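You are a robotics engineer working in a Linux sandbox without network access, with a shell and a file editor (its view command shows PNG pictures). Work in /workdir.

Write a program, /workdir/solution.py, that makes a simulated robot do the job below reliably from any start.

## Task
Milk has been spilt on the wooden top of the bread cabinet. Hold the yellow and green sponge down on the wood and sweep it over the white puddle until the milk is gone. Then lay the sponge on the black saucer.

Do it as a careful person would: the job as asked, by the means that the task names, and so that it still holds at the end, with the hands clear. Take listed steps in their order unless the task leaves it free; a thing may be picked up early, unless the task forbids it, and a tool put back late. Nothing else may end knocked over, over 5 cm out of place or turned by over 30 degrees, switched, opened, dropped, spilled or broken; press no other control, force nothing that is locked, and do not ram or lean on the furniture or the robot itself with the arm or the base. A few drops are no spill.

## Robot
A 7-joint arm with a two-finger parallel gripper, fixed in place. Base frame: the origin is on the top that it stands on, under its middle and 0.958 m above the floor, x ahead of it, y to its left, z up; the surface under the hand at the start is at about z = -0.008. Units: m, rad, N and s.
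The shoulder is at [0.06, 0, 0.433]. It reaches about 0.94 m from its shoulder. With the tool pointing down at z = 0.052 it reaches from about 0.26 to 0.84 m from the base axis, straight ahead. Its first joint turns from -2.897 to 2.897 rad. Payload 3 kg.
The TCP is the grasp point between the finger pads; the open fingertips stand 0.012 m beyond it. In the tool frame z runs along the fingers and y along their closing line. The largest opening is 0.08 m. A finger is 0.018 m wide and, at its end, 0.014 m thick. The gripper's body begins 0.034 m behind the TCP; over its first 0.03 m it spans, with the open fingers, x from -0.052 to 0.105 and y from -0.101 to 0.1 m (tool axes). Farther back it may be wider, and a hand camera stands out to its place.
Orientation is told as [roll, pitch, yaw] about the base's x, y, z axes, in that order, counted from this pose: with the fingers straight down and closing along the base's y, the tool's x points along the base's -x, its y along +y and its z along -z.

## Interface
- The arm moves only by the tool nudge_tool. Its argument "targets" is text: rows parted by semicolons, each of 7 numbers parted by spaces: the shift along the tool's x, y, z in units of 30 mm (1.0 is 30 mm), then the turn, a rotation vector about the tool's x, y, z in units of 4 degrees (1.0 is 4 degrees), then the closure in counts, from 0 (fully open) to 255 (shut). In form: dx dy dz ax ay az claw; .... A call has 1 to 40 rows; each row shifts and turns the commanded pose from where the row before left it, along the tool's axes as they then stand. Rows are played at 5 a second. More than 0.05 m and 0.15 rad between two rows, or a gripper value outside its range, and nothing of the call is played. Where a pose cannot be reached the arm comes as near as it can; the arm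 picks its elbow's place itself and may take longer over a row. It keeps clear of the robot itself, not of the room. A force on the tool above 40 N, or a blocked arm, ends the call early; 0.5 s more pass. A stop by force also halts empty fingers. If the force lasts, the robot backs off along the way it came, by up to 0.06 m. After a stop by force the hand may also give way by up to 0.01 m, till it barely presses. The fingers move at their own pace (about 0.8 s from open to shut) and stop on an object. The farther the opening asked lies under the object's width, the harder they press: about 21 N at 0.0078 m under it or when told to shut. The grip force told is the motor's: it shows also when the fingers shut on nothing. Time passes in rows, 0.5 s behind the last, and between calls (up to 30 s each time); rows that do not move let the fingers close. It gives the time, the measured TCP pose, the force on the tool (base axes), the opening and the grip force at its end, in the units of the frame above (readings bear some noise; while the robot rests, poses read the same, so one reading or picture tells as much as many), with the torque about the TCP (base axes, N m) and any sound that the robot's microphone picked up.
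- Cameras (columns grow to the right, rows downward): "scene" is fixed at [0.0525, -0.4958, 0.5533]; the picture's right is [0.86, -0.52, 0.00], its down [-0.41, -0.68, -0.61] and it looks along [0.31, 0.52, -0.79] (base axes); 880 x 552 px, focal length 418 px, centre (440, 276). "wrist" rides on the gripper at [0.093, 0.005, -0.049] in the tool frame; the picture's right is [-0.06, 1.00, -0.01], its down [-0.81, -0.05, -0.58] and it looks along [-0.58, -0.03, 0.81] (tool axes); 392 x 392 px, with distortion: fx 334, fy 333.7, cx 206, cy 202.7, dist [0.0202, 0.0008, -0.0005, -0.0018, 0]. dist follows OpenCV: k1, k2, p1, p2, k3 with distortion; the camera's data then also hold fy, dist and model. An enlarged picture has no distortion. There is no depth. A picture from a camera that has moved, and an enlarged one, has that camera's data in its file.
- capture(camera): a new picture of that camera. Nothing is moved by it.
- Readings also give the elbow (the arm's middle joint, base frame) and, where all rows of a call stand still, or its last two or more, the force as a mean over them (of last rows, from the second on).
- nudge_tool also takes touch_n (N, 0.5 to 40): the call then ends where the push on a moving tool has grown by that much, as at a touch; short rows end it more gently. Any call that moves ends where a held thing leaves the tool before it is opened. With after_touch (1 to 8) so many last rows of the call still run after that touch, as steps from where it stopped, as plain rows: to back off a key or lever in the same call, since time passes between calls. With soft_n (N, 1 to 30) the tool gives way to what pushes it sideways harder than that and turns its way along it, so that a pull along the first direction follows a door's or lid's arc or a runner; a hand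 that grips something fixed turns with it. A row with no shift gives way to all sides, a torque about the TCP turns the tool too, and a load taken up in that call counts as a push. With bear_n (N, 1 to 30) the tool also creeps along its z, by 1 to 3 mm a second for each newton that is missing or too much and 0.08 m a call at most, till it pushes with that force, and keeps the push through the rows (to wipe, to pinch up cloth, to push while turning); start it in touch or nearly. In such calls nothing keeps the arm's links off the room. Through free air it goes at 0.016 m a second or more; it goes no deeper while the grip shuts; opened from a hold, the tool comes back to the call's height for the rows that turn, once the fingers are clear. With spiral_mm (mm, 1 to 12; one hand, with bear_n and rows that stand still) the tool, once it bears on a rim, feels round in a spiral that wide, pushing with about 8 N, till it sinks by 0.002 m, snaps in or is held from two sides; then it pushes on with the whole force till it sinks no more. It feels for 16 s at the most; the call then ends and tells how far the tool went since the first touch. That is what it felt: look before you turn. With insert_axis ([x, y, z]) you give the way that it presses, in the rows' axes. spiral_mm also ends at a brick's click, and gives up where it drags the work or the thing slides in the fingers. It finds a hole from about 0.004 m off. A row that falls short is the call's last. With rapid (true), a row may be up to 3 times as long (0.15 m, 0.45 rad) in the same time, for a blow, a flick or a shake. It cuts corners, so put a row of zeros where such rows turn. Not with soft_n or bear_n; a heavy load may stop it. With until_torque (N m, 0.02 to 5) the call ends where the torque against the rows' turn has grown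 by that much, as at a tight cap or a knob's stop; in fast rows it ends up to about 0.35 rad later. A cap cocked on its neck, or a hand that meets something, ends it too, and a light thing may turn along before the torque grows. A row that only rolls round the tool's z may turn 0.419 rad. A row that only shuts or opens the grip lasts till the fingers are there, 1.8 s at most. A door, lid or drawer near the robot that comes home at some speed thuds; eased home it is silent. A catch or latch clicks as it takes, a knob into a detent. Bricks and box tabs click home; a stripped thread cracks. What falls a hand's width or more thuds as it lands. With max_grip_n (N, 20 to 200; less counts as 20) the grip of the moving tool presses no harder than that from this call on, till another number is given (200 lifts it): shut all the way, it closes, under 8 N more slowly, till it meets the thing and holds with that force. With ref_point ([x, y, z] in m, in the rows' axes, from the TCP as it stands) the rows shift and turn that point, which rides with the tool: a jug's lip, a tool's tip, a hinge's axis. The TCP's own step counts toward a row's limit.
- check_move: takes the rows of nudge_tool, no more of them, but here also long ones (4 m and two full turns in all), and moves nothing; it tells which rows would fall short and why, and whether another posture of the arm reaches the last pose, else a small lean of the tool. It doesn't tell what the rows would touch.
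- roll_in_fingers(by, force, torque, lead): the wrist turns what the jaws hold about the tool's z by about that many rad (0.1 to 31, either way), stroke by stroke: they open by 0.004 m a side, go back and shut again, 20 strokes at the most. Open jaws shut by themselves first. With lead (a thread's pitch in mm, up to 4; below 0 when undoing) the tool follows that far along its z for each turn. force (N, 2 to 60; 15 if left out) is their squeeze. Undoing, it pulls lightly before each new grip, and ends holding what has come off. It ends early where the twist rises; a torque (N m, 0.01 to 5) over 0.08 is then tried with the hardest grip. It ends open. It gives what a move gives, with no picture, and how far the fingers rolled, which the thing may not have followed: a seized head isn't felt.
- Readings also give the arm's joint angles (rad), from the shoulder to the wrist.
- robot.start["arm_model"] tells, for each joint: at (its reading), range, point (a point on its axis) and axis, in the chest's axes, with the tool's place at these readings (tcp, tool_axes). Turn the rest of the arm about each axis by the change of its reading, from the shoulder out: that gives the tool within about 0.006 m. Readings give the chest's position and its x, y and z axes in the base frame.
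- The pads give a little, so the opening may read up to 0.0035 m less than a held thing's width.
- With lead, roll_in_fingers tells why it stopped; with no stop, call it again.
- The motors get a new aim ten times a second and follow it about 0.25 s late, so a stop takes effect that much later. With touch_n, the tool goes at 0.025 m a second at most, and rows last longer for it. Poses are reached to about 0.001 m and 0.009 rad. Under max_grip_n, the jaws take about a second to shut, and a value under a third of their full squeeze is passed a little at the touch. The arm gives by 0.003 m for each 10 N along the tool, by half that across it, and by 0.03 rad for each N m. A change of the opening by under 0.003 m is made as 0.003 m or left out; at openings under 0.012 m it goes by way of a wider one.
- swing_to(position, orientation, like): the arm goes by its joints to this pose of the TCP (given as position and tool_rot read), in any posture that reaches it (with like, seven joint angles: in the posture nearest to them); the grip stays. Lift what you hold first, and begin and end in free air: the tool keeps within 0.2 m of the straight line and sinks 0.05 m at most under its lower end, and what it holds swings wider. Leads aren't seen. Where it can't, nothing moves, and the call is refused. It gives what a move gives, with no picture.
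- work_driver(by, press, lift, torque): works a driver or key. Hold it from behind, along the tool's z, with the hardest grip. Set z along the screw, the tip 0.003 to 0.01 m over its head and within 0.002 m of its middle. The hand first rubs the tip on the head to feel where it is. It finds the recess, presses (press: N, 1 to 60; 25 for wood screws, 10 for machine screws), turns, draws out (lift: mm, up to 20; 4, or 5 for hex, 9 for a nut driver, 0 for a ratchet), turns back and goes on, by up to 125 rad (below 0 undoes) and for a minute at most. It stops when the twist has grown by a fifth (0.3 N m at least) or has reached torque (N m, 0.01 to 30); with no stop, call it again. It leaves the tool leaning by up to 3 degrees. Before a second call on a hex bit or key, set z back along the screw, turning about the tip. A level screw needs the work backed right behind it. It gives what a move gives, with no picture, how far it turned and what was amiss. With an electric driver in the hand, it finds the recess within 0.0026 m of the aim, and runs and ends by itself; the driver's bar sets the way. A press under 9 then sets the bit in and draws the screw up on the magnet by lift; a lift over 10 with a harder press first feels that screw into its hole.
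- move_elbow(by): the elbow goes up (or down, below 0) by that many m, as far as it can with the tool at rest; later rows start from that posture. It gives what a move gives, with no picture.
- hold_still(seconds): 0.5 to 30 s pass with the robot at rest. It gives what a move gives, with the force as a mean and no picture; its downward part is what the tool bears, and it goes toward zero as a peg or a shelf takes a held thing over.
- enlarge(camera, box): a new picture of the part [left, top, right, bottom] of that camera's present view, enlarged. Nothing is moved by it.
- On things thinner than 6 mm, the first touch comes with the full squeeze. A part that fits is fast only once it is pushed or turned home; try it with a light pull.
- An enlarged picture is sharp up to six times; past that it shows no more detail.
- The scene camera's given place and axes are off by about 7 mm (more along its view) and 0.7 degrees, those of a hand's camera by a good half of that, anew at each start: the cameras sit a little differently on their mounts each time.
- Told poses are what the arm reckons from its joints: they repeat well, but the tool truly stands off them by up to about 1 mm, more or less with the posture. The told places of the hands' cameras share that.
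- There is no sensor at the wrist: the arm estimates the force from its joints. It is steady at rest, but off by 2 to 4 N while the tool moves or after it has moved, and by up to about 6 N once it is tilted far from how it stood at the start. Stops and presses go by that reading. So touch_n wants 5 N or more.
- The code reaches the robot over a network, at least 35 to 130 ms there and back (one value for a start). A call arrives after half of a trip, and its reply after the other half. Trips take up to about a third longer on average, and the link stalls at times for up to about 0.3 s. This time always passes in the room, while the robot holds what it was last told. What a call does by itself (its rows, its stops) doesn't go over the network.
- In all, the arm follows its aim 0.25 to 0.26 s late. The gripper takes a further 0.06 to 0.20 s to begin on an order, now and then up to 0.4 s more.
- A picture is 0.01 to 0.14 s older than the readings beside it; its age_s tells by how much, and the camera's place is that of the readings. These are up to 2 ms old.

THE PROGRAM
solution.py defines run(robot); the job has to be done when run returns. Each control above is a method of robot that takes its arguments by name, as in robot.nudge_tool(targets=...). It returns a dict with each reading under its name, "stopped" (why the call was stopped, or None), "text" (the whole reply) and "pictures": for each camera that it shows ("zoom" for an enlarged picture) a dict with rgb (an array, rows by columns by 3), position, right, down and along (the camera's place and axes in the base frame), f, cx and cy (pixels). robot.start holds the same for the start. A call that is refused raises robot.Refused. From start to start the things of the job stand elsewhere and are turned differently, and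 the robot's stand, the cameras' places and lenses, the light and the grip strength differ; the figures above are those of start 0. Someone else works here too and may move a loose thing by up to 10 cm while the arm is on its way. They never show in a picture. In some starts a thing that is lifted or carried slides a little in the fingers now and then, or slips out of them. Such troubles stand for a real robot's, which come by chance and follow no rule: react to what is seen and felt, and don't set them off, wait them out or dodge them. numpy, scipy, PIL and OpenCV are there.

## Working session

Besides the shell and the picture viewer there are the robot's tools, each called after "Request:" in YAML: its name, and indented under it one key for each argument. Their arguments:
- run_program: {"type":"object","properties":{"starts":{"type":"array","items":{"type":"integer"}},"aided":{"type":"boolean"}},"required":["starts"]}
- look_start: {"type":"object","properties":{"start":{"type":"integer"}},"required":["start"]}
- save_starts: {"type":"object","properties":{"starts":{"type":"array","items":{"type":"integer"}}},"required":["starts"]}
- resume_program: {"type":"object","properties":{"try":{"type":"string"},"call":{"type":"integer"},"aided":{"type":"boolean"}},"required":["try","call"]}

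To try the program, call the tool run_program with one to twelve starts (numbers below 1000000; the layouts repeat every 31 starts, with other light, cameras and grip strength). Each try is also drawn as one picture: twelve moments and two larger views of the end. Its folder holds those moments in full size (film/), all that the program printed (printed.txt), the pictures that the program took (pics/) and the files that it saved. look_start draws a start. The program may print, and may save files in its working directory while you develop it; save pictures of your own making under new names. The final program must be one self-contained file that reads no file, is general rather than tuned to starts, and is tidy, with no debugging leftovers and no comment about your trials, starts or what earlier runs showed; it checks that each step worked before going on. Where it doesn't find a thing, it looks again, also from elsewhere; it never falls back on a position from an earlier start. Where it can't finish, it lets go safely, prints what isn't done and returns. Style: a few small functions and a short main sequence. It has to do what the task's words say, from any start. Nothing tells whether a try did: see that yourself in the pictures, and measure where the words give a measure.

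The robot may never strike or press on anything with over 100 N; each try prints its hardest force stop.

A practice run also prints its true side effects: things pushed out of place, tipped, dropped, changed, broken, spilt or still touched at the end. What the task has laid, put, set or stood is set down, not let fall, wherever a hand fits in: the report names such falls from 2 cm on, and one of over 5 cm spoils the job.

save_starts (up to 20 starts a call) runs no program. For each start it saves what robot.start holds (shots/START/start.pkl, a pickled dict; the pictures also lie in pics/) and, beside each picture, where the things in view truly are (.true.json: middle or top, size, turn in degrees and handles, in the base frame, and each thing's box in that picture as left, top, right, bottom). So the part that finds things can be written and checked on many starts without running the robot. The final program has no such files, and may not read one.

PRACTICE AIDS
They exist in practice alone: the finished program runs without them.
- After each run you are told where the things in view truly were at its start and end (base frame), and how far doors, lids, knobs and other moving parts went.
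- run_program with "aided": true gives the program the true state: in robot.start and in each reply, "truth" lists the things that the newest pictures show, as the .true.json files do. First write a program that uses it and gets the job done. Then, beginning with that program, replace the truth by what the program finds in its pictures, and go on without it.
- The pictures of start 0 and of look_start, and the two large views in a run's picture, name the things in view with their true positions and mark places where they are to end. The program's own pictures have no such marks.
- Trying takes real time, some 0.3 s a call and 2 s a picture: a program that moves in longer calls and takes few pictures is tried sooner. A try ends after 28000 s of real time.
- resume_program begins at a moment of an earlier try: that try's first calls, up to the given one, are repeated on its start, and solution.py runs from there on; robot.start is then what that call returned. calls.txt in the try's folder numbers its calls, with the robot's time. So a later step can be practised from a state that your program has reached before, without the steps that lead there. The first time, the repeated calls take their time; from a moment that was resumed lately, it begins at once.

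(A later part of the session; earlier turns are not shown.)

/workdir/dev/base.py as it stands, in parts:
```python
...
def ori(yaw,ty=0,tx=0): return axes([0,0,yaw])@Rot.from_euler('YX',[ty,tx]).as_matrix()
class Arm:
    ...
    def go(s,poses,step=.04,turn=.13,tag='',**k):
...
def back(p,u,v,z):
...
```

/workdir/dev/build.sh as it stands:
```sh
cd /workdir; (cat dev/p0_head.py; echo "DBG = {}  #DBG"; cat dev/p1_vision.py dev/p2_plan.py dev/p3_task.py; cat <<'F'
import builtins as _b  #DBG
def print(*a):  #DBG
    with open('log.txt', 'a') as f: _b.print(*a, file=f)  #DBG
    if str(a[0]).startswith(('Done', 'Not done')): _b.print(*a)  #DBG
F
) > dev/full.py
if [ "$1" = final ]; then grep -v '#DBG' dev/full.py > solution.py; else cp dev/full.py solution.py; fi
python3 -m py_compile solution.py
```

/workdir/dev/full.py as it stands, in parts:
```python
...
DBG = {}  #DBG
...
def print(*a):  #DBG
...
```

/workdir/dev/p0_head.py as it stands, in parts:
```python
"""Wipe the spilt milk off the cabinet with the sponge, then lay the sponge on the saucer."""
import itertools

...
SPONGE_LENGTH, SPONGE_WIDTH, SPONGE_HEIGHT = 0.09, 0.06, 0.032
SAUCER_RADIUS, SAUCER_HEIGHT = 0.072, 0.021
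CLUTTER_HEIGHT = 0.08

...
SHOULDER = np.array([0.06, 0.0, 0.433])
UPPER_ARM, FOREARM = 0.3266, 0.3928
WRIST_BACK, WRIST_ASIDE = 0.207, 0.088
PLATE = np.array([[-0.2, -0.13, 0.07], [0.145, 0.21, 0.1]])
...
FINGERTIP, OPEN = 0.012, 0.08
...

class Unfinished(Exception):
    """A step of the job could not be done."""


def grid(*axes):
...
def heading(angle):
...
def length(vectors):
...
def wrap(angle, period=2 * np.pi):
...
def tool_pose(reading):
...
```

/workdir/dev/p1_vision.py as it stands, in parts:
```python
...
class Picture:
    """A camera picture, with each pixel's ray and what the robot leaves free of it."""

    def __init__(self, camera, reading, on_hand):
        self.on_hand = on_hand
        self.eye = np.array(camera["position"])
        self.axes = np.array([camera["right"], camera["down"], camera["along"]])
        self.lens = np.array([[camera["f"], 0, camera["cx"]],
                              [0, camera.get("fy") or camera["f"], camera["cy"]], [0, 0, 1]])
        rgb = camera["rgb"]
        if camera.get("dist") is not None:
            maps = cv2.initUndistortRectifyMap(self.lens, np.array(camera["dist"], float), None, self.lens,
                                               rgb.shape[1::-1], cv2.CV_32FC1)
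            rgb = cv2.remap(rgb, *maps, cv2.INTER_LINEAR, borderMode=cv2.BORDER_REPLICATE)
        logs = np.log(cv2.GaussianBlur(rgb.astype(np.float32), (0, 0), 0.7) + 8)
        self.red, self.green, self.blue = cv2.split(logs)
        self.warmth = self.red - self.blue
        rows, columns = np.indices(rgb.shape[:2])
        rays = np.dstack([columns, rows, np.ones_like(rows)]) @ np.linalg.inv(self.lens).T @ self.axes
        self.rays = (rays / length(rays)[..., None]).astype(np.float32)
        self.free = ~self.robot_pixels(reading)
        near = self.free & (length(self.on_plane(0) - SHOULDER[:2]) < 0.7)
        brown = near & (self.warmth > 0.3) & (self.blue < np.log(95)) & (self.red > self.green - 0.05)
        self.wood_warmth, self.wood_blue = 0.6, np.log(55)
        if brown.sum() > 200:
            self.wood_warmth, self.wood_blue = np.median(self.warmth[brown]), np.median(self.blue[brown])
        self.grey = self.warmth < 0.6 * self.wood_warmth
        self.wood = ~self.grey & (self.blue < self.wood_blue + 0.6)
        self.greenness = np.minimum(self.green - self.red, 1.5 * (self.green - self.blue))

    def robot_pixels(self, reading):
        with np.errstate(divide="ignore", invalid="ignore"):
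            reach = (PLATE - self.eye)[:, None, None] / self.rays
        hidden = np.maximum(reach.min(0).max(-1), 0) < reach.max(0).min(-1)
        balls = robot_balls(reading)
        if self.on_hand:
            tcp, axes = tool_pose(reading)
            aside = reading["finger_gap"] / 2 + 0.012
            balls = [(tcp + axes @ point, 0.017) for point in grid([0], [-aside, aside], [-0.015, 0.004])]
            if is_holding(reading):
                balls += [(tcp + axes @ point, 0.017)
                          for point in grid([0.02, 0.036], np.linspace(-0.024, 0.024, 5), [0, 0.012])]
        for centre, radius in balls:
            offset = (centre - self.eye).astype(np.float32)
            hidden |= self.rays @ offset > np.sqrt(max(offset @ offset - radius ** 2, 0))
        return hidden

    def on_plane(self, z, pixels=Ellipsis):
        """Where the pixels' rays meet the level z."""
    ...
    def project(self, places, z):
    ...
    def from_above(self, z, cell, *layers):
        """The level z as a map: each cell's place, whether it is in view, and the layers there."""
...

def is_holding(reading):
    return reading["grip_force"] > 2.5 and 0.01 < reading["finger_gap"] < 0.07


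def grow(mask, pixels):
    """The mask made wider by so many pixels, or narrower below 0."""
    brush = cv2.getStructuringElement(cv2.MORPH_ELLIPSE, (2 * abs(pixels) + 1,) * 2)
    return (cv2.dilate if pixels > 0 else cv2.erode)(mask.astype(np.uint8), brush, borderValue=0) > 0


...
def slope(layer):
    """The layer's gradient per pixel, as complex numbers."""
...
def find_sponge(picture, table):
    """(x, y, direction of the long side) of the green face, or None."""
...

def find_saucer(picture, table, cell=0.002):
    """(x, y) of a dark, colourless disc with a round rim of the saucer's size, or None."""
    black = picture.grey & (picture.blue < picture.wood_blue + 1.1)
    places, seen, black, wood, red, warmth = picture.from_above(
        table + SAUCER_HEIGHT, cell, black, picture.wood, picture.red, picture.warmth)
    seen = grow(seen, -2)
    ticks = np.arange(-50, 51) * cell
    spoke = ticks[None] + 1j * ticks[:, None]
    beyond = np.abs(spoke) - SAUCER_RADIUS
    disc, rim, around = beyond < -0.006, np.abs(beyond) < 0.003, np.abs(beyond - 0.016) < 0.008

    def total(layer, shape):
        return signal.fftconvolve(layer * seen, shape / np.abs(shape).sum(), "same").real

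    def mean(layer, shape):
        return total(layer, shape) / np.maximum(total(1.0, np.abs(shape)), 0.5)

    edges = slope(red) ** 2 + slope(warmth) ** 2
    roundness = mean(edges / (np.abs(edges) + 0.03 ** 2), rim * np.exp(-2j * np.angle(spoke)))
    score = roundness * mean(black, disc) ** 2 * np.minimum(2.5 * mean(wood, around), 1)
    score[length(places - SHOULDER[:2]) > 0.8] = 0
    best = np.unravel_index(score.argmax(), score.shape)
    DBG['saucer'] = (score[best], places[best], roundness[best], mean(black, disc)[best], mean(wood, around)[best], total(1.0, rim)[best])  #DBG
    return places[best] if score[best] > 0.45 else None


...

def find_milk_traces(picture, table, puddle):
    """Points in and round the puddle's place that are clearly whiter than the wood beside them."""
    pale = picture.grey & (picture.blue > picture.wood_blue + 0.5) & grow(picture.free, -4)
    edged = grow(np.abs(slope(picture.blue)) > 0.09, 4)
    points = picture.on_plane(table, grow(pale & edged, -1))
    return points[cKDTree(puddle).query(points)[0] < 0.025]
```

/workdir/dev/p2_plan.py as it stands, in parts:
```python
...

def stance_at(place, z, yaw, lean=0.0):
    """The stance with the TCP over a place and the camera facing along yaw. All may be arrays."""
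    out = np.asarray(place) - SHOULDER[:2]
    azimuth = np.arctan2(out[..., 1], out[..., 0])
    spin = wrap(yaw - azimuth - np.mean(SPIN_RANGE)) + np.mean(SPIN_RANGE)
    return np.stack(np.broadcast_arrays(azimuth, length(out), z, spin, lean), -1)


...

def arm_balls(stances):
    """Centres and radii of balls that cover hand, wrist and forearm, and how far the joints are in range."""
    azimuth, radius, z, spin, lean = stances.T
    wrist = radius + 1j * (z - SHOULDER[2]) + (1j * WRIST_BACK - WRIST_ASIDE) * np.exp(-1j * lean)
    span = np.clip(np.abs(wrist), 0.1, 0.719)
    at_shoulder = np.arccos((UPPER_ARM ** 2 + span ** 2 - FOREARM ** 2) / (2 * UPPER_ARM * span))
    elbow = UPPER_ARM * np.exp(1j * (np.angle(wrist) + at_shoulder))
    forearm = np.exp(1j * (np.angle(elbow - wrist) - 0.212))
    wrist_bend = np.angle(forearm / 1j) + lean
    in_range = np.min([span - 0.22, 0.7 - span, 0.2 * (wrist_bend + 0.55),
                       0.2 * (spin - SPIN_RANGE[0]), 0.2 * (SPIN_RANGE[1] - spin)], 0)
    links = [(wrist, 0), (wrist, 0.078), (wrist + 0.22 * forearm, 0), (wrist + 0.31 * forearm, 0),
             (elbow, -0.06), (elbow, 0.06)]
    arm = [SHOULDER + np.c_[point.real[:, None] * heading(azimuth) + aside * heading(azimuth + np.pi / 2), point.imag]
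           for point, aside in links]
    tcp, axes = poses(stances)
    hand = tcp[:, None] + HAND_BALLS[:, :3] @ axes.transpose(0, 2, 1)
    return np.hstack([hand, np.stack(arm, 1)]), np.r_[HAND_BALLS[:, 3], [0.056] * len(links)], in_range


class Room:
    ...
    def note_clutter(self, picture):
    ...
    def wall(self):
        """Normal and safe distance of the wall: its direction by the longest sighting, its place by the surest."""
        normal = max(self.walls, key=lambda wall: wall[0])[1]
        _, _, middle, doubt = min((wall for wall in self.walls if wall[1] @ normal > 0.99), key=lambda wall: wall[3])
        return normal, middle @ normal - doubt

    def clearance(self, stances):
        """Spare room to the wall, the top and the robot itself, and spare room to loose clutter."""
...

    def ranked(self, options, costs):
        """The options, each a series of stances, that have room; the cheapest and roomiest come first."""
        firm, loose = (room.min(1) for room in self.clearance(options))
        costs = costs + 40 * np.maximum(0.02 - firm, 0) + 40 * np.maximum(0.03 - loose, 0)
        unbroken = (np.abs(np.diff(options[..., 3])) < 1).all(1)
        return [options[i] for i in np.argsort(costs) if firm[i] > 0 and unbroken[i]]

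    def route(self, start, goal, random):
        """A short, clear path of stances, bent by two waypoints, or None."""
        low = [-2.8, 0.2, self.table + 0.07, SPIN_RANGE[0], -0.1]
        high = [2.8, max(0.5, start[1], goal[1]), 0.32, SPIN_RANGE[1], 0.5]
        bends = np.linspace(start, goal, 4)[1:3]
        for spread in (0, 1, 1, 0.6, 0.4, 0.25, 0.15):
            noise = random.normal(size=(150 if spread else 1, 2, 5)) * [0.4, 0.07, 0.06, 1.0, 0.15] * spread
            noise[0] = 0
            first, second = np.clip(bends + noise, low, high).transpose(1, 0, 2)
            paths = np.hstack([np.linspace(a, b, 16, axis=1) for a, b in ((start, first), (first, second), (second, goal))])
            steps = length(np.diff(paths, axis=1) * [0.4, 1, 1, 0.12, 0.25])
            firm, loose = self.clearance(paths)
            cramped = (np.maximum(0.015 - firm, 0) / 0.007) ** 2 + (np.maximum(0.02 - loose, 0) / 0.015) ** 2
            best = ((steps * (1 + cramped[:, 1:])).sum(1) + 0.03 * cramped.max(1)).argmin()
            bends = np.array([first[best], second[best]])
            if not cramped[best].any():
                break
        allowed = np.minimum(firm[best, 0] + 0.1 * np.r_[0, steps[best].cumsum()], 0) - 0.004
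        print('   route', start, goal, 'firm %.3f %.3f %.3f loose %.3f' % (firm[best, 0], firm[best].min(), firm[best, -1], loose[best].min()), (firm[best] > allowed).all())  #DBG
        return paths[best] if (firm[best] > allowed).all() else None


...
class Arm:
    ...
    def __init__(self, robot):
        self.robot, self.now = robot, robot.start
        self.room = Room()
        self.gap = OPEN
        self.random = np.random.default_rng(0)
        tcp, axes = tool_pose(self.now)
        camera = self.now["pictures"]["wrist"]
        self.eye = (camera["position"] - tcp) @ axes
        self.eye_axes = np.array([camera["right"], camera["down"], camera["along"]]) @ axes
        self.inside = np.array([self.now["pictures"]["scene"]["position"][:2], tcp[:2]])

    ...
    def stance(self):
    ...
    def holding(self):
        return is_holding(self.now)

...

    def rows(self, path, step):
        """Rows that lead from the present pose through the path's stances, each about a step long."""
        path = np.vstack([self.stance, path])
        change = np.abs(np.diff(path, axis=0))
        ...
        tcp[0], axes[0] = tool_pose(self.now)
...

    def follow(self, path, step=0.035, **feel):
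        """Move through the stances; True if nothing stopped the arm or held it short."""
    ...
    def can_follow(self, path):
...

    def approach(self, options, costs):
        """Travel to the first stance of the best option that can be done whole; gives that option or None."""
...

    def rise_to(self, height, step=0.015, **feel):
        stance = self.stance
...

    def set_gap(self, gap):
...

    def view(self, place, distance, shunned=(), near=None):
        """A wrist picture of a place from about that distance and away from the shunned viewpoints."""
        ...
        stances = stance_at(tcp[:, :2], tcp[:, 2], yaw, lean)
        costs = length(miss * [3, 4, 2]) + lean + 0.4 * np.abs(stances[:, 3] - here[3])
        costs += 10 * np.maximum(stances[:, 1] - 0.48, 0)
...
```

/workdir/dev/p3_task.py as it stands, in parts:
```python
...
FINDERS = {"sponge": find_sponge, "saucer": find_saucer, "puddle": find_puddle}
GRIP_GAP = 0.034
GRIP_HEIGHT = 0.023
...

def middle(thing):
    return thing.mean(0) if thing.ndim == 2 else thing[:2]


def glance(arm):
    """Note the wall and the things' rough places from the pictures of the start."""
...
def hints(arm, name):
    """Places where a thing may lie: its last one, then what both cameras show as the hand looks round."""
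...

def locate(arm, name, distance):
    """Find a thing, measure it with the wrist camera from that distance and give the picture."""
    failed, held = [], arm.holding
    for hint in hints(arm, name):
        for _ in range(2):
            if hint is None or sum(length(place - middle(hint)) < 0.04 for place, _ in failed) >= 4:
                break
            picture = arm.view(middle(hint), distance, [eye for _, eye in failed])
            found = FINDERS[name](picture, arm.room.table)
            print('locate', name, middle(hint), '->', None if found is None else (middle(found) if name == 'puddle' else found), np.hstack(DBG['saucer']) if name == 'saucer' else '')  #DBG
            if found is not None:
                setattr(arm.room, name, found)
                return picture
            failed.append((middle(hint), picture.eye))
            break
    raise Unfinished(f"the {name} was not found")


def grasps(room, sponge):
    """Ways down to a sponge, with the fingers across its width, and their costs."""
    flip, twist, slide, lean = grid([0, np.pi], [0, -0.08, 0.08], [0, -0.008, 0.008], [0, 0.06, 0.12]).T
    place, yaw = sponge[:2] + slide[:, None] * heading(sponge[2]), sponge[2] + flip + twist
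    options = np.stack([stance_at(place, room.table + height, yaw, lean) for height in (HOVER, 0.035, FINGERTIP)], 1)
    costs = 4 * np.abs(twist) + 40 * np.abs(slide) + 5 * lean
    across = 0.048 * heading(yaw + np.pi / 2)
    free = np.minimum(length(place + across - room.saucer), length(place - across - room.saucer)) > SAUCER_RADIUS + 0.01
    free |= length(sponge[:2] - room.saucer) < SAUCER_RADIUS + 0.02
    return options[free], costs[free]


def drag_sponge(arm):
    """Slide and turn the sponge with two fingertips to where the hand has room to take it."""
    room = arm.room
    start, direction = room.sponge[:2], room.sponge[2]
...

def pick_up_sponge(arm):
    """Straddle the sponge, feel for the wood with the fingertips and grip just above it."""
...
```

```bash
cd /workdir; cat dev/base.py > solution.py; cat >> solution.py <<'E'
def run(robot):
    a=Arm(robot)
    R=ori(0.1)
    a.go([([.40,0,.1],R)])
    a.go([([.55,0,.1],R)],step=.003,touch_n=6); robot.capture(camera='wrist')
    a.go([([.40,0,.1],R)])
E
```

```text
(no output)
```

Request:
run_program:
  starts: [1]
  aided: true

```text
start 1: the program ran to its end; ended at 8 s after 4 calls; force stops 0; side effects: none; picture: runs/006_start1/film.png
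truly, at the start (base frame, m): sponge middle [0.231, 0.205, 0.006]; saucer middle [0.361, 0.172, 0.001], turned 168.0 degrees
truly, at the end (base frame, m): sponge middle [0.231, 0.205, 0.006]; saucer middle [0.361, 0.172, 0.001], turned 168.0 degrees
 t 1.4 p [0.4003 0.0001 0.1002] err [0.0003 0.0001 0.0002] rot 0.005 F [-0.7, -1.1, -0.7] gap 0.08 0.1 None []
 t 6.5 p [0.4627 0.0001 0.0996] err [-0.0873  0.0001 -0.0004] rot 0.004 F [-1.3, -0.1, -1.5] gap 0.08 0.0 stopped in row 23: the force on the tool changed by as much as was asked; the commanded pose now lies on the row's line, as far along as the tool got []
 t 7.6 p [0.4    0.0001 0.1005] err [0.     0.0001 0.0005] rot 0.007 F [0.2, -0.8, -1.1] gap 0.08 0.0 None []
```

```bash
cd /workdir; sed -i 's/^CLUTTER_HEIGHT = 0.08/CLUTTER_HEIGHT = 0.08\nWALL_GAP = 0.02/' dev/p0_head.py; sed -i 's/return normal, middle @ normal - doubt/return normal, middle @ normal + WALL_GAP - doubt/' dev/p2_plan.py; sh dev/build.sh
```

```text
(no output)
```

Request:
run_program:
  starts: [0,1,16]

```text
start 0: the program ran to its end; ended at 86 s after 47 calls; force stops 0; side effects: none; picture: runs/007_start0/film.png
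truly, at the start (base frame, m): sponge middle [0.051, -0.249, 0.008]; saucer middle [0.265, -0.03, 0.003], turned -98.0 degrees
truly, at the end (base frame, m): sponge middle [0.265, -0.031, 0.019]; saucer middle [0.267, -0.03, 0.003], turned -98.0 degrees
truly, parts that move: utensil drawer slides from 0 (shut) to 340 (open) mm: 35.5 at the start, 35.5 to 35.5 on the way, 35.5 at the end
Done.

start 1: the program ran to its end; ended at 226 s after 167 calls; force stops 0; side effects: sponge is still touched; picture: runs/007_start1/film.png
truly, at the start (base frame, m): sponge middle [0.231, 0.205, 0.006]; saucer middle [0.361, 0.172, 0.001], turned 168.0 degrees
truly, at the end (base frame, m): sponge middle [-0.099, 0.312, 0.219]; saucer middle [0.361, 0.172, 0.001], turned 168.0 degrees
truly, parts that move: store light switch turns from -24 (shut) to 24 (open) degrees: 24 at the start, 24 to 24 on the way, 24 at the end; back room light switch turns from -24 (shut) to 24 (open) degrees: 24 at the start, 24 to 24 on the way, 24 at the end
Not done: the saucer was not found.

start 16: the program ran to its end; ended at 112 s after 68 calls; force stops 0; side effects: none; picture: runs/007_start16/film.png
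truly, at the start (base frame, m): sponge middle [0.037, -0.191, 0.015]; saucer middle [0.304, -0.111, 0.009], turned 56.0 degrees
truly, at the end (base frame, m): sponge middle [0.3, -0.112, 0.026]; saucer middle [0.304, -0.111, 0.009], turned 56.0 degrees
Done.
```

```bash
cd /workdir; ls runs/007_start0; f=$(find runs/007_start0 -name log.txt); grep -v route $f | sed 's/stopped in row.*\[\]/STOP/; s/  */ /g' | cut -c1-150; echo; grep -E "^(locate|drag|hover|touch|traces|wipe)|check|no appr" $(find runs/007_start1 -name log.txt) | head -16 | cut -c1-150;  python3 dev/sheet.py 190 1520 $(ls runs/007_start0/pics/*.png | tail -n +3) $(ls runs/007_start1/pics/*wrist.png | tail -n +2 | head -12)
```

```text
calls.txt
film
film.png
log.txt
pics
printed.txt
solution.py
 t3 11 {} [-1.585 0.353 0.24 0.742 0.001] F [0.1, 0.2, 0.5] g 0.08 0.0 q [-1.2 -0.2 -0.5 2.9 -0.2 0.5 -0.6] []
 wall [0.995 0.105] 0.46558282309729143 2
locate puddle [ 0.129 -0.436] -> [ 0.122 -0.438] 
clutter 29 0.2837007406209998
 t8 16 {} [-0.474 0.257 0.175 1.367 0.398] F [-0.3, -0.1, -0.1] g 0.08 0.0 q [-0.4 -0. -0. 2.9 -0. 0.7 -1.4] []
 wall [0.995 0.105] 0.46558282309729143 2
locate saucer [ 0.266 -0.026] -> [ 0.264 -0.04 ] [ 0.837 0.264 -0.04 0.881 0.975 0.934 1. ]
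 t11 12 {} [-1.699 0.27 0.112 1.365 0.271] F [0.4, 1.3, -1.0] g 0.08 0.1 q [-1.2 0.3 -0.3 2.9 0.4 0.3 -1.7] []
 wall [0.995 0.105] 0.46558282309729143 2
locate sponge [ 0.055 -0.243] -> [ 0.047 -0.249 1.3 ] 
 t15 15 {} [-1.622 0.25 0.06 2.926 0.06 ] F [-0.9, 0.5, -0.2] g 0.08 0.1 q [-1.6 0.6 -0. 3. -0. -0.3 -2.9] []
hover [ 0.05 -0.254 1.287]
 t20 23 {'touch_n': 6} [-1.622 0.25 0.006 2.923 0.06 ] F [-1.3, 0.2, -0.1] g 0.08 0.0 q [-1.6 0.8 0. 2.8 0.1 -0.4 -3. ] STOP
touch 0.0058 [-0.14, -0.23, 0.25]
 t20 1 {} [-1.626 0.25 0.017 2.927 0.065] F [0.9, 1.4, -0.3] g 0.08 0.1 q [-1.7 0.7 0. 2.9 0. -0.4 -3. ] []
 gap 0.034 0.0373 8.1 [-0.4, 1.1, 1.1]
 t24 3 {} [-1.625 0.249 0.053 2.925 0.062] F [0.0, -0.4, 0.0] g 0.0371 7.9 q [-1.6 0.6 0. 2.9 0. -0.3 -3. ] []
 t32 37 {} [-1.553 0.441 0.054 -0.019 -0.004] F [0.7, 1.6, -0.7] g 0.0371 7.8 q [-1.1 0.7 -0.3 2.4 1.1 0.2 -0.8] []
wipe [-1.551 0.44 0.017 -0.02 0. ] [np.float64(0.05199999999999998), np.float64(0.068)]
 t33 2 {} [-1.551 0.44 0.029 -0.022 -0. ] F [0.0, 0.4, 0.1] g 0.0371 7.3 q [-1.1 0.8 -0.2 2.3 1.1 0.2 -0.8] []
 t35 10 {'touch_n': 5} [-1.551 0.441 0.016 -0.02 0.004] F [0.8, 0.2, 1.5] g 0.0373 7.9 q [-1.2 0.8 -0.2 2.3 1.1 0.2 -0.8] STOP
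 t39 17 {'bear_n': 5} [-1.546 0.44 0.013 -0.029 -0.007] F [2.9, -1.5, 4.6] g 0.0374 8.5 q [-1.2 0.8 -0.2 2.3 1.1 0.1 -0.9] []
 t44 18 {'bear_n': 5} [-1.551 0.429 0.013 -0.016 0. ] F [5.4, -0.5, 4.7] g 0.0374 8.7 q [-1.2 0.8 -0.1 2.3 1.1 0.1 -0.9] []
 t48 19 {'bear_n': 5} [-1.551 0.451 0.013 -0.018 0.002] F [4.4, 0.5, 4.3] g 0.0374 8.5 q [-1.2 0.8 -0.2 2.3 1.1 0.2 -0.8] []
 t52 18 {'bear_n': 5} [-1.552 0.44 0.013 -0.024 -0.003] F [4.2, -0.6, 4.0] g 0.0374 8.6 q [-1.2 0.8 -0.1 2.3 1.1 0.1 -0.8] []
 t56 18 {'bear_n': 5} [-1.551 0.429 0.012 -0.015 0.003] F [4.1, -0.5, 5.4] g 0.0374 9.1 q [-1.2 0.8 -0.1 2.3 1.1 0.1 -0.8] []
 t61 19 {'bear_n': 5} [-1.551 0.45 0.013 -0.023 0.002] F [3.7, 0.8, 5.0] g 0.0374 8.1 q [-1.2 0.8 -0.2 2.3 1. 0.1 -0.8] []
 t62 3 {} [-1.554 0.449 0.051 -0.019 0.002] F [-0.7, -0.9, -1.3] g 0.0371 8.0 q [-1.1 0.7 -0.3 2.4 1. 0.2 -0.7] []
 t64 5 {} [-1.43 0.445 0.162 -0.172 -0.004] F [-0.4, 0.6, -2.2] g 0.0371 7.7 q [-0.7 0.4 -0.6 2.5 0.6 0.4 -0.3] []
 wall [0.995 0.105] 0.46558282309729143 2
traces 110
 t69 24 {} [-1.422 0.449 0.173 1.701 0.023] F [-0.3, 0.1, -2.0] g 0.0371 8.0 q [-1.1 0.3 -0.3 2.5 0.2 0.4 -1.9] []
 wall [0.995 0.105] 0.46558282309729143 2
traces again 0 0
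 t75 21 {} [-0.15 0.266 0.156 1.891 0.301] F [-1.1, -0.9, -1.4] g 0.0371 7.9 q [-0.4 0. 0.2 2.9 -0. 0.5 -1.9] []
 wall [0.995 0.105] 0.46558282309729143 2
locate saucer [ 0.264 -0.04 ] -> [ 0.266 -0.034] [ 0.835 0.266 -0.034 0.942 0.941 0.862 0.623]
 t77 5 {} [-0.164 0.209 0.054 1.995 0.209] F [0.8, 0.7, -0.9] g 0.0371 7.6 q [-0.1 0.5 -0.2 3. -0.4 -0.2 -1.7] []
 t80 15 {'touch_n': 5} [-0.16 0.209 0.027 1.994 0.206] F [0.3, 0.4, 1.5] g 0.0372 7.5 q [-0.1 0.7 -0.1 2.9 -0.4 -0.3 -1.7] STOP
 gap 0.08 0.08 0.0 [-0.4, 0.4, -1.0]
 t84 3 {} [-0.162 0.209 0.063 1.996 0.208] F [0.7, 1.0, -1.6] g 0.08 0.0 q [-0.1 0.5 -0.2 3. -0.4 -0.1 -1.7] []
 t86 3 {} [-0.297 0.256 0.124 2.006 0.294] F [1.2, 0.7, -0.9] g 0.08 0.2 q [-0.6 0.2 0.3 2.9 -0.2 0.3 -1.9] []
 wall [0.995 0.105] 0.46558282309729143 2
locate saucer [ 0.266 -0.034] -> [ 0.268 -0.034] [ 0.514 0.268 -0.034 0.757 0.824 0.759 1. ]
laid [ 0.266 -0.031 1.851] [ 0.268 -0.034]
Done.

locate puddle [ 0.131 -0.245] -> [ 0.122 -0.24 ] 
locate saucer [0.366 0.162] -> [0.352 0.168] [0.733 0.352 0.168 0.742 0.994 0.894 1.   ]
locate sponge [0.241 0.196] -> [0.226 0.203 1.779] 
   no approach 54 0
drag [0.884 0.262 0.038 2.066 0.3  ] [0.884 0.262 0.038 2.966 0.3  ]
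locate sponge [0.226 0.203] -> [0.228 0.214 2.422] 
hover [0.216 0.215 2.429]
touch 0.0034 [-0.13, 0.04, 0.1]
   no approach 36 0
traces 1792
traces again 747 1143
   no approach 36 0
traces 1621
traces again 1234 1391
   no approach 36 0
traces 1690
```

View /workdir/dev/t.png

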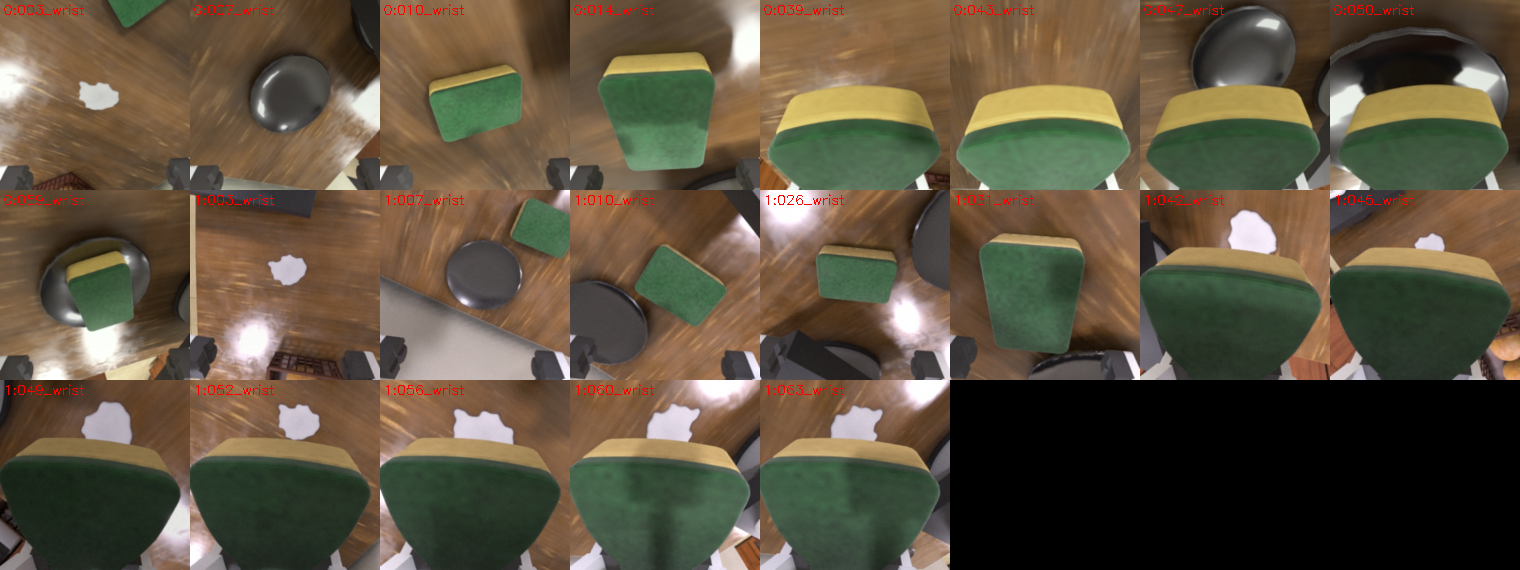

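```bash
cd /workdir; cat > dev/ed.py <<'E'
def edit(path,*pairs):
    s=open(path).read()
    for a,b in pairs:
        if isinstance(a,tuple):
            i=s.index(a[0]);j=s.index(a[1],i+1) if a[1] else len(s);s=s[:i]+b+s[j:]
        else:
            assert s.count(a)==1,(s.count(a),a);s=s.replace(a,b)
    open(path,'w').write(s)
E
python3 - <<'E'
import sys;sys.path.insert(0,'dev');from ed import edit
edit('dev/p1_vision.py',
("def __init__(self, camera, reading, on_hand):","def __init__(self, camera, reading, on_hand, horizon=np.inf):"),
("self.free = ~self.robot_pixels(reading)",'self.free = ~self.robot_pixels(reading) & (rows < camera["cy"] + camera["f"] * horizon)'),
(("            if is_holding(reading):","        for centre, radius in balls"),""),
(("def is_holding","def grow"),""),
(("    black = picture.grey","    ticks = np.arange(-50"),'''    black = picture.grey & (picture.blue < picture.wood_blue + 1.1)
    places, seen, black, wood, red, warmth, greenness = picture.from_above(
        table + SAUCER_HEIGHT, cell, black, picture.wood, picture.red, picture.warmth, picture.greenness)
    sponge = grow(grow(greenness > 0.25, -4), 12)
    black, seen = np.maximum(black, sponge), grow(seen, -2)
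'''),
(("    def total(layer","    score[length"),'''    def mean(layer, shape, where=seen):
        total, share = (signal.fftconvolve(a, b / np.abs(b).sum(), "same").real
                        for a, b in ((layer * where, shape), (1.0 * where, np.abs(shape))))
        return total / np.maximum(share, 0.45)

    edges = slope(red) ** 2 + slope(warmth) ** 2
    roundness = mean(edges / (np.abs(edges) + 0.03 ** 2), rim * np.exp(-2j * np.angle(spoke)), seen & ~sponge)
    score = roundness * mean(black, disc) ** 2 * np.minimum(2.5 * mean(wood, around), 1)
'''),
(", total(1.0, rim)[best])",")"),
(("def find_milk_traces",None),'''def looks_clean(picture, table, places):
    """Which of the places are in plain view and have no sharply edged white at or near them."""
    pale = picture.grey & (picture.blue > picture.wood_blue + 0.5)
    white = grow(pale & grow(np.abs(slope(picture.blue)) > 0.09, 4), -1) & picture.free
    plain = grow(picture.free & (picture.blue < picture.wood_blue + 1.0), -4)
    in_view = ndimage.map_coordinates(plain, picture.project(places, table).T[::-1], order=0)
    return in_view & (cKDTree(picture.on_plane(table, white)).query(places)[0] > 0.012)


'''))
edit('dev/p2_plan.py',
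(("def arm_balls","    in_range = "),'''def arm_shape(stances):
    """Elbow, wrist and the forearm's direction in the arm's upright plane, as radius + i z from the shoulder."""
    _, radius, z, _, lean = stances.T
    wrist = radius + 1j * (z - SHOULDER[2]) + (1j * WRIST_BACK - WRIST_ASIDE) * np.exp(-1j * lean)
    span = np.clip(np.abs(wrist), 0.1, 0.719)
    at_shoulder = np.arccos((UPPER_ARM ** 2 + span ** 2 - FOREARM ** 2) / (2 * UPPER_ARM * span))
    elbow = UPPER_ARM * np.exp(1j * (np.angle(wrist) + at_shoulder))
    return elbow, wrist, np.exp(1j * (np.angle(elbow - wrist) - FOREARM_CRANK))


def upright_joints(stance):
    """The joint angles that hold a stance with elbow and wrist in the arm's upright plane."""
    elbow, _, forearm = arm_shape(stance)
    shoulder, tilt = np.pi / 2 - np.angle(elbow) - UPPER_ARM_CRANK, np.angle(forearm / 1j)
    return np.array([stance[0], shoulder, 0, np.pi - shoulder - tilt, 0, tilt + stance[4], -stance[3]])


def arm_balls(stances):
    """Centres and radii of balls that cover hand, wrist and forearm, and how far the joints are in range."""
    azimuth, _, _, spin, lean = stances.T
    elbow, wrist, forearm = arm_shape(stances)
    span, wrist_bend = np.abs(wrist), np.angle(forearm / 1j) + lean
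'''),
("        self.gap = OPEN\n","        self.gap = OPEN\n        self.overhang = 0.0  # how far the held sponge's middle lies beyond the TCP, away from the camera\n"),
("        self.inside = ",'        self.picture_top = -camera["cy"] / camera["f"]\n        self.inside = '),
(("        return is_holding(self.now)","    def rows"),'''        return self.gap < OPEN and self.now["grip_force"] > 2.5

    @property
    def horizon(self):
        """Where the held sponge begins in the wrist picture, in focal lengths below its centre."""
        edge = self.eye_axes @ ([SPONGE_LENGTH / 2 + 0.003 - self.overhang, 0, GRIP_HEIGHT] - self.eye)
        return edge[1] / edge[2] if self.holding else np.inf

    def look(self, name):
        camera = self.robot.capture(camera=name)["pictures"][name]
        return Picture(camera, self.now, True, self.horizon) if name == "wrist" else Picture(camera, self.now, False)

'''),
(("    def approach","    def rise_to"),'''    def straighten(self):
        """Bring a wrist that has wandered back into the upright plane, for which the paths are planned."""
        joints = upright_joints(self.stance)
        if np.abs(joints - self.now["joint angles"])[[4, 6]].max() > 0.25:
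            with contextlib.suppress(self.robot.Refused):
                self.now = self.robot.swing_to(position=self.now["position"], orientation=self.now["tool_rot"],
                                               like=joints.tolist())
            print('   straighten t%.0f' % self.now['clock'], joints, self.now['joint angles'], self.now['stopped'])  #DBG

    def travel(self, path):
        """Follow a path through free air, in legs of limited spin; True on arrival."""
        step, feel = 0.025 if self.holding else 0.035, {} if self.room.walls else {"touch_n": 12}
        spun = np.r_[0, np.abs(np.diff(path[:, 3])).cumsum()]
        cuts = np.linspace(0, spun[-1], int(spun[-1] / 1.2) + 2)[1:-1]
        for leg in np.split(path, np.searchsorted(spun, cuts)):
            self.straighten()
            if not self.follow(leg, step, **feel):
                return False
        return True

    def approach(self, options, costs):
        """Travel to the first stance of the best option that can be done whole; gives that option or None."""
        was_holding = self.holding
        for option in self.room.ranked(options, costs):
            path = self.room.route(self.stance, option[0], self.random)
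            arrived = path is not None and self.can_follow(np.vstack([path, option])) and self.travel(path)
            if was_holding and not self.holding:
                raise Dropped
            if arrived:
                return option
        print('   no approach', len(options), len(self.room.ranked(options, costs)))  #DBG
        return None

'''),
(("    def ranked","    def route"),'''    def ranked(self, options, costs, count=10):
        """Some unlike options, each a series of stances, that have room; the cheapest and roomiest come first."""
        if not len(options):
            return []
        firm, loose = (room.min(1) for room in self.clearance(options))
        costs = costs + 40 * np.maximum(0.02 - firm, 0) + 40 * np.maximum(0.03 - loose, 0)
        left = (firm > 0) & (np.abs(np.diff(options[..., 3])) < 1).all(1)
        chosen = []
        while left.any() and len(chosen) < count:
            chosen.append(options[left][costs[left].argmin()])
            left &= length((options - chosen[-1]) * STANCE_SCALE).max(1) > 0.003 * len(chosen)
        return chosen

'''),
("* [0.4, 1, 1, 0.12, 0.25])","* STANCE_SCALE)"),
("def stance_at(","STANCE_SCALE = np.array([0.4, 1, 1, 0.12, 0.25])\n\n\ndef stance_at("),
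(("    def view(","        seen_at"),'''    def view(self, place, distance, shunned=(), spin=None):
        """A wrist picture of a place from about that distance and spin, and away from the shunned viewpoints."""
        count, spin = 2000, self.stance[3] if spin is None else spin
        yaw, lean = self.random.uniform(-np.pi, np.pi, count), self.random.uniform(-0.3, 0.5, count).clip(0)
        miss = self.random.normal(size=(count, 3)) * [0.07, 0.05, 0.2]
        row = (self.picture_top + self.horizon) / 2 + 0.4 * miss[:, 1] if self.holding else miss[:, 1]
        sight = np.c_[miss[:, 0], row, np.ones(count)] @ self.eye_axes
'''),
("0.4 * np.abs(stances[:, 3] - here[3])","0.4 * np.abs(stances[:, 3] - spin)"),
)
edit('dev/p0_head.py',("import itertools","import contextlib\nimport itertools"),
("WRIST_BACK,","UPPER_ARM_CRANK, FOREARM_CRANK = 0.255, 0.212\nWRIST_BACK,"),
("\n\nclass Unfinished",'''
# The way of working (m, N). Heights are those of the TCP over the wood.
GRIP_GAP = 0.034
GRIP_HEIGHT = 0.023
HOVER = 0.06
WIPE_FORCE = 5


class Dropped(Exception):
    """The sponge has slipped out of the fingers."""


class Unfinished'''))
edit('dev/p3_task.py',
(("GRIP_GAP = ","\n\ndef middle"),""),
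(("def locate","def drag_sponge"),'''def locate(arm, name, distance):
    """Find a thing, measure it with the wrist camera from that distance and give the picture."""
    failed = []
    for hint in hints(arm, name):
        if hint is None or sum(length(place - middle(hint)) < 0.04 for place, _ in failed) >= 4:
            continue
        picture = arm.view(middle(hint), distance, [eye for _, eye in failed])
        found = FINDERS[name](picture, arm.room.table)
        print('locate', name, middle(hint), '->', None if found is None else (middle(found) if name == 'puddle' else found), np.hstack(DBG['saucer']) if name == 'saucer' else '')  #DBG
        if found is not None:
            setattr(arm.room, name, found)
            return picture
        failed.append((middle(hint), picture.eye))
    raise Unfinished(f"the {name} was not found")


def grasps(room, sponge):
    """Ways down to a sponge, with the fingers across its width, and their costs.

    The fingers go a little to the camera's side of the middle, so that the sponge hides less of its view.
    """
    flip, twist, slide, lean = grid([0, np.pi], [0, -0.08, 0.08], [0, 0.006, 0.012], [0, 0.06, 0.12]).T
    yaw = sponge[2] + flip + twist
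    place = sponge[:2] - slide[:, None] * heading(yaw)
    options = np.stack([stance_at(place, room.table + height, yaw, lean) for height in (HOVER, 0.035, FINGERTIP)], 1)
    costs = 4 * np.abs(twist) + 40 * np.abs(slide - 0.006) + 5 * lean
    across = 0.048 * heading(yaw + np.pi / 2)
    free = np.minimum(length(place + across - room.saucer), length(place - across - room.saucer)) > SAUCER_RADIUS + 0.01
    free |= length(sponge[:2] - room.saucer) < SAUCER_RADIUS + 0.02
    return options[free], costs[free]


'''),
(("def pick_up_sponge",None),'''def hover_over_sponge(arm):
    """Line the open hand up over the sponge, correcting by the wrist picture; False if it isn't under it."""
    room = arm.room
    for _ in range(3):
        options, costs = grasps(room, room.sponge)
        if arm.approach(options, costs + 0.2 * np.abs(options[:, 0, 3] - arm.stance[3])) is None:
            drag_sponge(arm)
            return False
        picture = arm.look("wrist")
        found = find_sponge(picture, room.table)
        print('hover', found)  #DBG
        if found is None:
            return shows_sponge_at(picture, room.table, room.sponge)
        change, room.sponge = found - room.sponge, found
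        if length(change[:2]) < 0.004 and abs(wrap(change[2], np.pi)) < 0.06:
            return True
    return False


def pick_up_sponge(arm):
    """Straddle the sponge, feel for the wood with the fingertips and grip just above it."""
    room = arm.room
    for _ in range(8):
        if arm.height < HOVER - 0.005:
            arm.rise_to(HOVER)
        if arm.gap < OPEN:
            arm.set_gap(OPEN)
        locate(arm, "sponge", 0.19)
        if not hover_over_sponge(arm):
            continue
        arm.rise_to(-0.008, 0.003, touch_n=6)
        print('touch', arm.height, arm.now['wrist_torque'])  #DBG
        if abs(arm.height - FINGERTIP) > 0.016:
            continue
        tcp, axes = tool_pose(arm.now)
        arm.overhang = (tcp[:2] - room.sponge[:2]) @ axes[:2, 0] + FINGERTIP - arm.height
        room.table = tcp[2] - FINGERTIP
        arm.rise_to(GRIP_HEIGHT)
        arm.set_gap(GRIP_GAP)
        arm.rise_to(HOVER)
        print('overhang', arm.overhang, arm.horizon)  #DBG
        if arm.holding:
            return
    raise Unfinished("the sponge could not be picked up")


def sweeps(arm, milk, yaw, lean, shift):
    """Lanes, side by side, along which the sponge's long edge passes over all the milk and back."""
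    frame = heading(np.array([yaw, yaw + np.pi / 2]))
    local = milk @ frame.T
    centre, half = (local.max(0) + local.min(0)) / 2, np.ptp(local, axis=0) / 2
    aside, stroke = max(half[0] - 0.025, 0.01), max(half[1] + 0.003, 0.04)
    corners = grid([0, -aside, aside], [-stroke, 0, stroke, 0, -stroke]) + [shift - arm.overhang, 0]
    return stance_at((centre + corners) @ frame, arm.room.table + GRIP_HEIGHT, yaw, lean)


def wipe(arm, milk):
    """Hold the sponge down on the wood and sweep it over the milk."""
    ways = grid(np.radians(np.arange(0, 360, 10)), [0, 0.05, 0.1, 0.15], [0, -0.015, 0.015])
    options = np.array([sweeps(arm, milk, *way) for way in ways])
    spin = options[:, 0, 3]
    costs = 0.2 * np.abs(spin) + 0.15 * np.abs(spin - arm.stance[3]) + np.abs(ways) @ [0, 10, 80]
    path = arm.approach(np.hstack([options[:, :1] + [0, 0, HOVER - GRIP_HEIGHT, 0, 0], options]), costs)
    if path is None:
        raise Unfinished("the hand has no room at the milk")
    print('wipe', path[1], np.array([c.min() for c in arm.room.clearance(path)]))  #DBG
    arm.rise_to(GRIP_HEIGHT + 0.012)
    arm.rise_to(0.008, 0.003, touch_n=5)
    for lane in np.split(path[1:], 3) * 2:
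        lane[:, 2] = arm.now["position"][2]
        if not (arm.holding and arm.follow(lane, 0.012, bear_n=WIPE_FORCE)):
            break
    arm.rise_to(HOVER)
    if not arm.holding:
        raise Dropped


def milk_left(arm):
    """The puddle's places that look clean from none of a few viewpoints; glare shifts between them."""
    doubtful, eyes = arm.room.puddle, []
    while len(doubtful) and len(eyes) < 4:
        picture = arm.view(middle(doubtful), 0.23, eyes)
        doubtful = doubtful[~looks_clean(picture, arm.room.table, doubtful)]
        eyes.append(picture.eye)
        print('doubtful', len(doubtful))  #DBG
    return doubtful


def set_down(arm, centre, lowest):
    """Lower the sponge over a place until it rests, open the hand and lift it away."""
    offsets = np.vstack([[0, 0], grid([0.008, 0.016], np.radians(np.arange(0, 360, 60)))])
    yaw, lean, index = grid(np.radians(np.arange(0, 360, 15)), [0, 0.07, 0.14, 0.21], range(len(offsets))).T
    off, bearing = offsets[index.astype(int)].T
    place = centre + off[:, None] * heading(bearing) - arm.overhang * heading(yaw)
    options = np.stack([stance_at(place, arm.room.table + height, yaw, lean) for height in (HOVER, lowest + 0.01)], 1)
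    if arm.approach(options, 4 * lean + 50 * off + 0.2 * np.abs(options[:, 0, 3] - arm.stance[3])) is None:
        raise Unfinished("the hand has no room to lay the sponge down")
    arm.look("wrist")  #DBG
    arm.rise_to(lowest, 0.003, touch_n=5)
    arm.set_gap(OPEN)
    arm.rise_to(HOVER + 0.01)


def lay_on_saucer(arm):
    room = arm.room
    locate(arm, "saucer", 0.24)
    set_down(arm, room.saucer, 0.018)
    picture = locate(arm, "saucer", 0.22)
    room.sponge = find_sponge(picture, room.table + 0.011)
    print('laid', room.sponge, room.saucer)  #DBG
    return room.sponge is not None and length(room.sponge[:2] - room.saucer) < 0.025


def run(robot):
    np.set_printoptions(precision=3, suppress=True, linewidth=200)  #DBG
    arm = Arm(robot)
    glance(arm)
    try:
        arm.room.note_clutter(locate(arm, "puddle", 0.36))
        print('clutter', len(arm.room.clutter), cKDTree(arm.room.clutter).query(middle(arm.room.puddle))[0])  #DBG
        locate(arm, "saucer", 0.28)
        milk = arm.room.puddle
        for _ in range(10):
            try:
                if not arm.holding:
                    pick_up_sponge(arm)
                if len(milk):
                    wipe(arm, milk)
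                    milk = milk_left(arm)
                elif lay_on_saucer(arm):
                    print("Done.")
                    return
            except Dropped:
                print('dropped', arm.now['position'])  #DBG
                arm.room.sponge = np.r_[arm.now["position"][:2], 0]
        print("Not done.")
    except Unfinished as trouble:
        print(f"Not done: {trouble}.")
'''))
edit('dev/p1_vision.py',("def find_saucer",'''def shows_sponge_at(picture, table, sponge):
    """Whether all that is in view of the sponge's expected place is green."""
    frame = heading(sponge[2] + np.array([0, np.pi / 2]))
    places = sponge[:2] + grid([-0.025, 0, 0.025], [-0.02, 0, 0.02]) @ frame
    pixels = picture.project(places, table + SPONGE_HEIGHT - 0.004).T[::-1]
    free, green = (ndimage.map_coordinates(layer, pixels, order=0) for layer in (picture.free, picture.greenness > 0.1))
    return free.sum() >= 3 and green[free].all()


def find_saucer'''))
E
sh dev/build.sh
cat > dev/sum.py <<'E'
import sys,glob,re
run=sys.argv[1] if len(sys.argv)>1 else sorted(glob.glob('runs/*'))[-1].split('/')[1][:3]
for d in sorted(glob.glob(f'runs/{run}_*'),key=lambda s:int(s.split('start')[1])):
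    try: L=open(d+'/log.txt').read().split('\n')
    except OSError: continue
    out=[]
    for l in L:
        w=l.split()
        if not w: continue
        n=re.findall(r'-?\d+\.?\d*',l)
        if w[0]=='locate': out.append(w[1][:2]+('!' if 'None' in l else '')+('(%.2f)'%float(n[-6]) if w[1]=='saucer' else ''))
        elif w[0]=='hover': out.append('h'+('!' if 'None' in l else ''))
        elif w[0]=='touch': out.append('T%.0f'%(1000*float(n[0])))
        elif w[0]=='overhang': out.append('o%.0f'%(1000*float(w[1])))
        elif w[0]=='wipe': out.append('W(l%s f%s c%s)'%(n[4],n[5],n[6]))
        elif w[0]=='doubtful': out.append('d'+n[0])
        elif w[0] in('drag','dropped','regrip','topple','moved','slid'): out.append(w[0].upper())
        elif w[0]=='check': out.append('chk')
        elif w[0]=='no': out.append('NOAP')
        elif w[0]=='route' and 'False' in l: out.append('nr')
        elif 'out of reach' in l: out.append('OOR')
        elif 'left the tool' in l: out.append('LEFT')
        elif 'passed its' in l or 'block' in l: out.append('FORCE')
    print(d.split('start')[1],' '.join(out))
E
```

```text
(no output)
```

Request:
run_program:
  starts: [1,2,3,6,8,12]

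```text
start 1: the program ran to its end; ended at 150 s after 85 calls; force stops 0; side effects: none; picture: runs/008_start1/film.png
truly, at the start (base frame, m): sponge middle [0.231, 0.205, 0.006]; saucer middle [0.361, 0.172, 0.001], turned 168.0 degrees
truly, at the end (base frame, m): sponge middle [0.366, 0.169, 0.018]; saucer middle [0.361, 0.17, 0.001], turned 168.0 degrees
Done.

start 2: the program ran to its end; ended at 168 s after 134 calls; force stops 0; side effects: none; picture: runs/008_start2/film.png
truly, at the start (base frame, m): sponge middle [0.044, 0.294, 0.009]; saucer middle [0.304, 0.137, 0.004], turned -20.0 degrees
truly, at the end (base frame, m): sponge middle [0.213, 0.089, 0.021]; saucer middle [0.218, 0.097, 0.004], turned -19.0 degrees
Not done: the hand has no room at the sponge.

start 3: the program ran to its end; ended at 76 s after 53 calls; force stops 0; side effects: none; picture: runs/008_start3/film.png
truly, at the start (base frame, m): sponge middle [0.261, 0.113, 0.012]; saucer middle [0.213, 0.273, 0.006], turned 150.0 degrees
truly, at the end (base frame, m): sponge middle [0.214, 0.28, 0.023]; saucer middle [0.213, 0.273, 0.006], turned 150.0 degrees
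truly, parts that move: utensil drawer slides from 0 (shut) to 340 (open) mm: 27.3 at the start, 27.3 to 27.3 on the way, 27.3 at the end; order pad drawer slides from 0 (shut) to 340 (open) mm: 0 at the start, 0 to 0 on the way, 0 at the end
Done.

start 6: the program ran to its end; ended at 80 s after 51 calls; force stops 0; side effects: none; picture: runs/008_start6/film.png
truly, at the start (base frame, m): sponge middle [0.255, -0.147, 0.011]; saucer middle [0.468, -0.13, 0.006], turned -161.0 degrees
truly, at the end (base frame, m): sponge middle [0.469, -0.128, 0.023]; saucer middle [0.468, -0.13, 0.006], turned -161.0 degrees
truly, parts that move: utensil drawer slides from 0 (shut) to 340 (open) mm: 51 at the start, 51 to 51 on the way, 51 at the end
Done.

start 8: the program ran to its end; ended at 75 s after 48 calls; force stops 0; side effects: none; picture: runs/008_start8/film.png
truly, at the start (base frame, m): sponge middle [0.28, 0.054, 0.007]; saucer middle [0.145, 0.316, 0.002], turned 131.0 degrees; bread roll middle [0.631, 0.194, 0.019]; roll basket middle [0.687, 0.174, 0.026], turned -20.0 degrees
truly, at the end (base frame, m): sponge middle [0.143, 0.319, 0.019]; saucer middle [0.145, 0.316, 0.002], turned 131.0 degrees; utensil drawer middle [0.111, 0.014, -0.197], slid to 0.0 (shut 0.0, open 0.34)
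truly, parts that move: utensil drawer slides from 0 (shut) to 340 (open) mm: 0 at the start, 0 to 0 on the way, 0 at the end
Done.

start 12: the program ran to its end; ended at 129 s after 83 calls; force stops 0; side effects: none; picture: runs/008_start12/film.png
truly, at the start (base frame, m): sponge middle [0.022, -0.195, 0.015]; saucer middle [0.44, 0.009, 0.01], turned 16.0 degrees; bread roll middle [0.619, -0.41, 0.026]; roll basket middle [0.602, -0.468, 0.034], turned -106.0 degrees; bread roll middle [0.587, -0.52, 0.026]
truly, at the end (base frame, m): sponge middle [0.435, 0.012, 0.026]; saucer middle [0.44, 0.009, 0.01], turned 16.0 degrees
truly, parts that move: utensil drawer slides from 0 (shut) to 340 (open) mm: 0 at the start, 0 to 0 on the way, 0 at the end; order pad drawer slides from 0 (shut) to 340 (open) mm: 0 at the start, 0 to 0 on the way, 0 at the end
Done.
```

```bash
cd /workdir; python3 dev/sum.py; grep -h straighten runs/008_start1/log.txt | head -3
```

```text
1 pu sa(0.76) sp NOAP DRAG sp NOAP DRAG sp h h T2 o8 W(l0.05 f0.019 c0.068) d16 d0 sa(0.89) sa(0.79)
2 pu! pu sa(0.56) sp h h T6 o10 W(l0.05 f0.016 c1.) d650 d40 d0 sa(0.74) sa!(0.42) sa(0.66) sp! sp NOAP NOAP
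3 pu sa(0.69) sp h h T11 o7 W(l0. f0.052 c0.068) d8 d0 sa(0.65) sa(0.50)
6 pu sa(0.82) sp h h T11 o6 W(l0. f0.052 c0.068) d0 sa(0.83) sa(0.72)
8 pu sa(0.68) sp h h T7 o5 W(l0. f0.052 c0.032) d0 sa(0.78) sa(0.57)
12 pu sa(0.90) sp NOAP DRAG sp! sp NOAP DRAG sp h! T14 o5 W(l0. f0.052 c0.068) d0 sa(0.83) sa(0.76)
   straighten t13 [ 0.806  0.241  0.     2.889  0.     0.223 -0.046] [0.796, 0.241, 0.009, 2.89, 0.014, 0.22, -0.059] None
   straighten t16 [ 0.828  0.304  0.     2.873  0.     0.207 -0.933] [0.796, 0.304, 0.021, 2.873, -0.037, 0.208, -0.904] None
   straighten t20 [ 0.854  0.386  0.     2.851  0.     0.176 -1.935] [0.838, 0.386, 0.009, 2.852, -0.031, 0.176, -1.908] None
```

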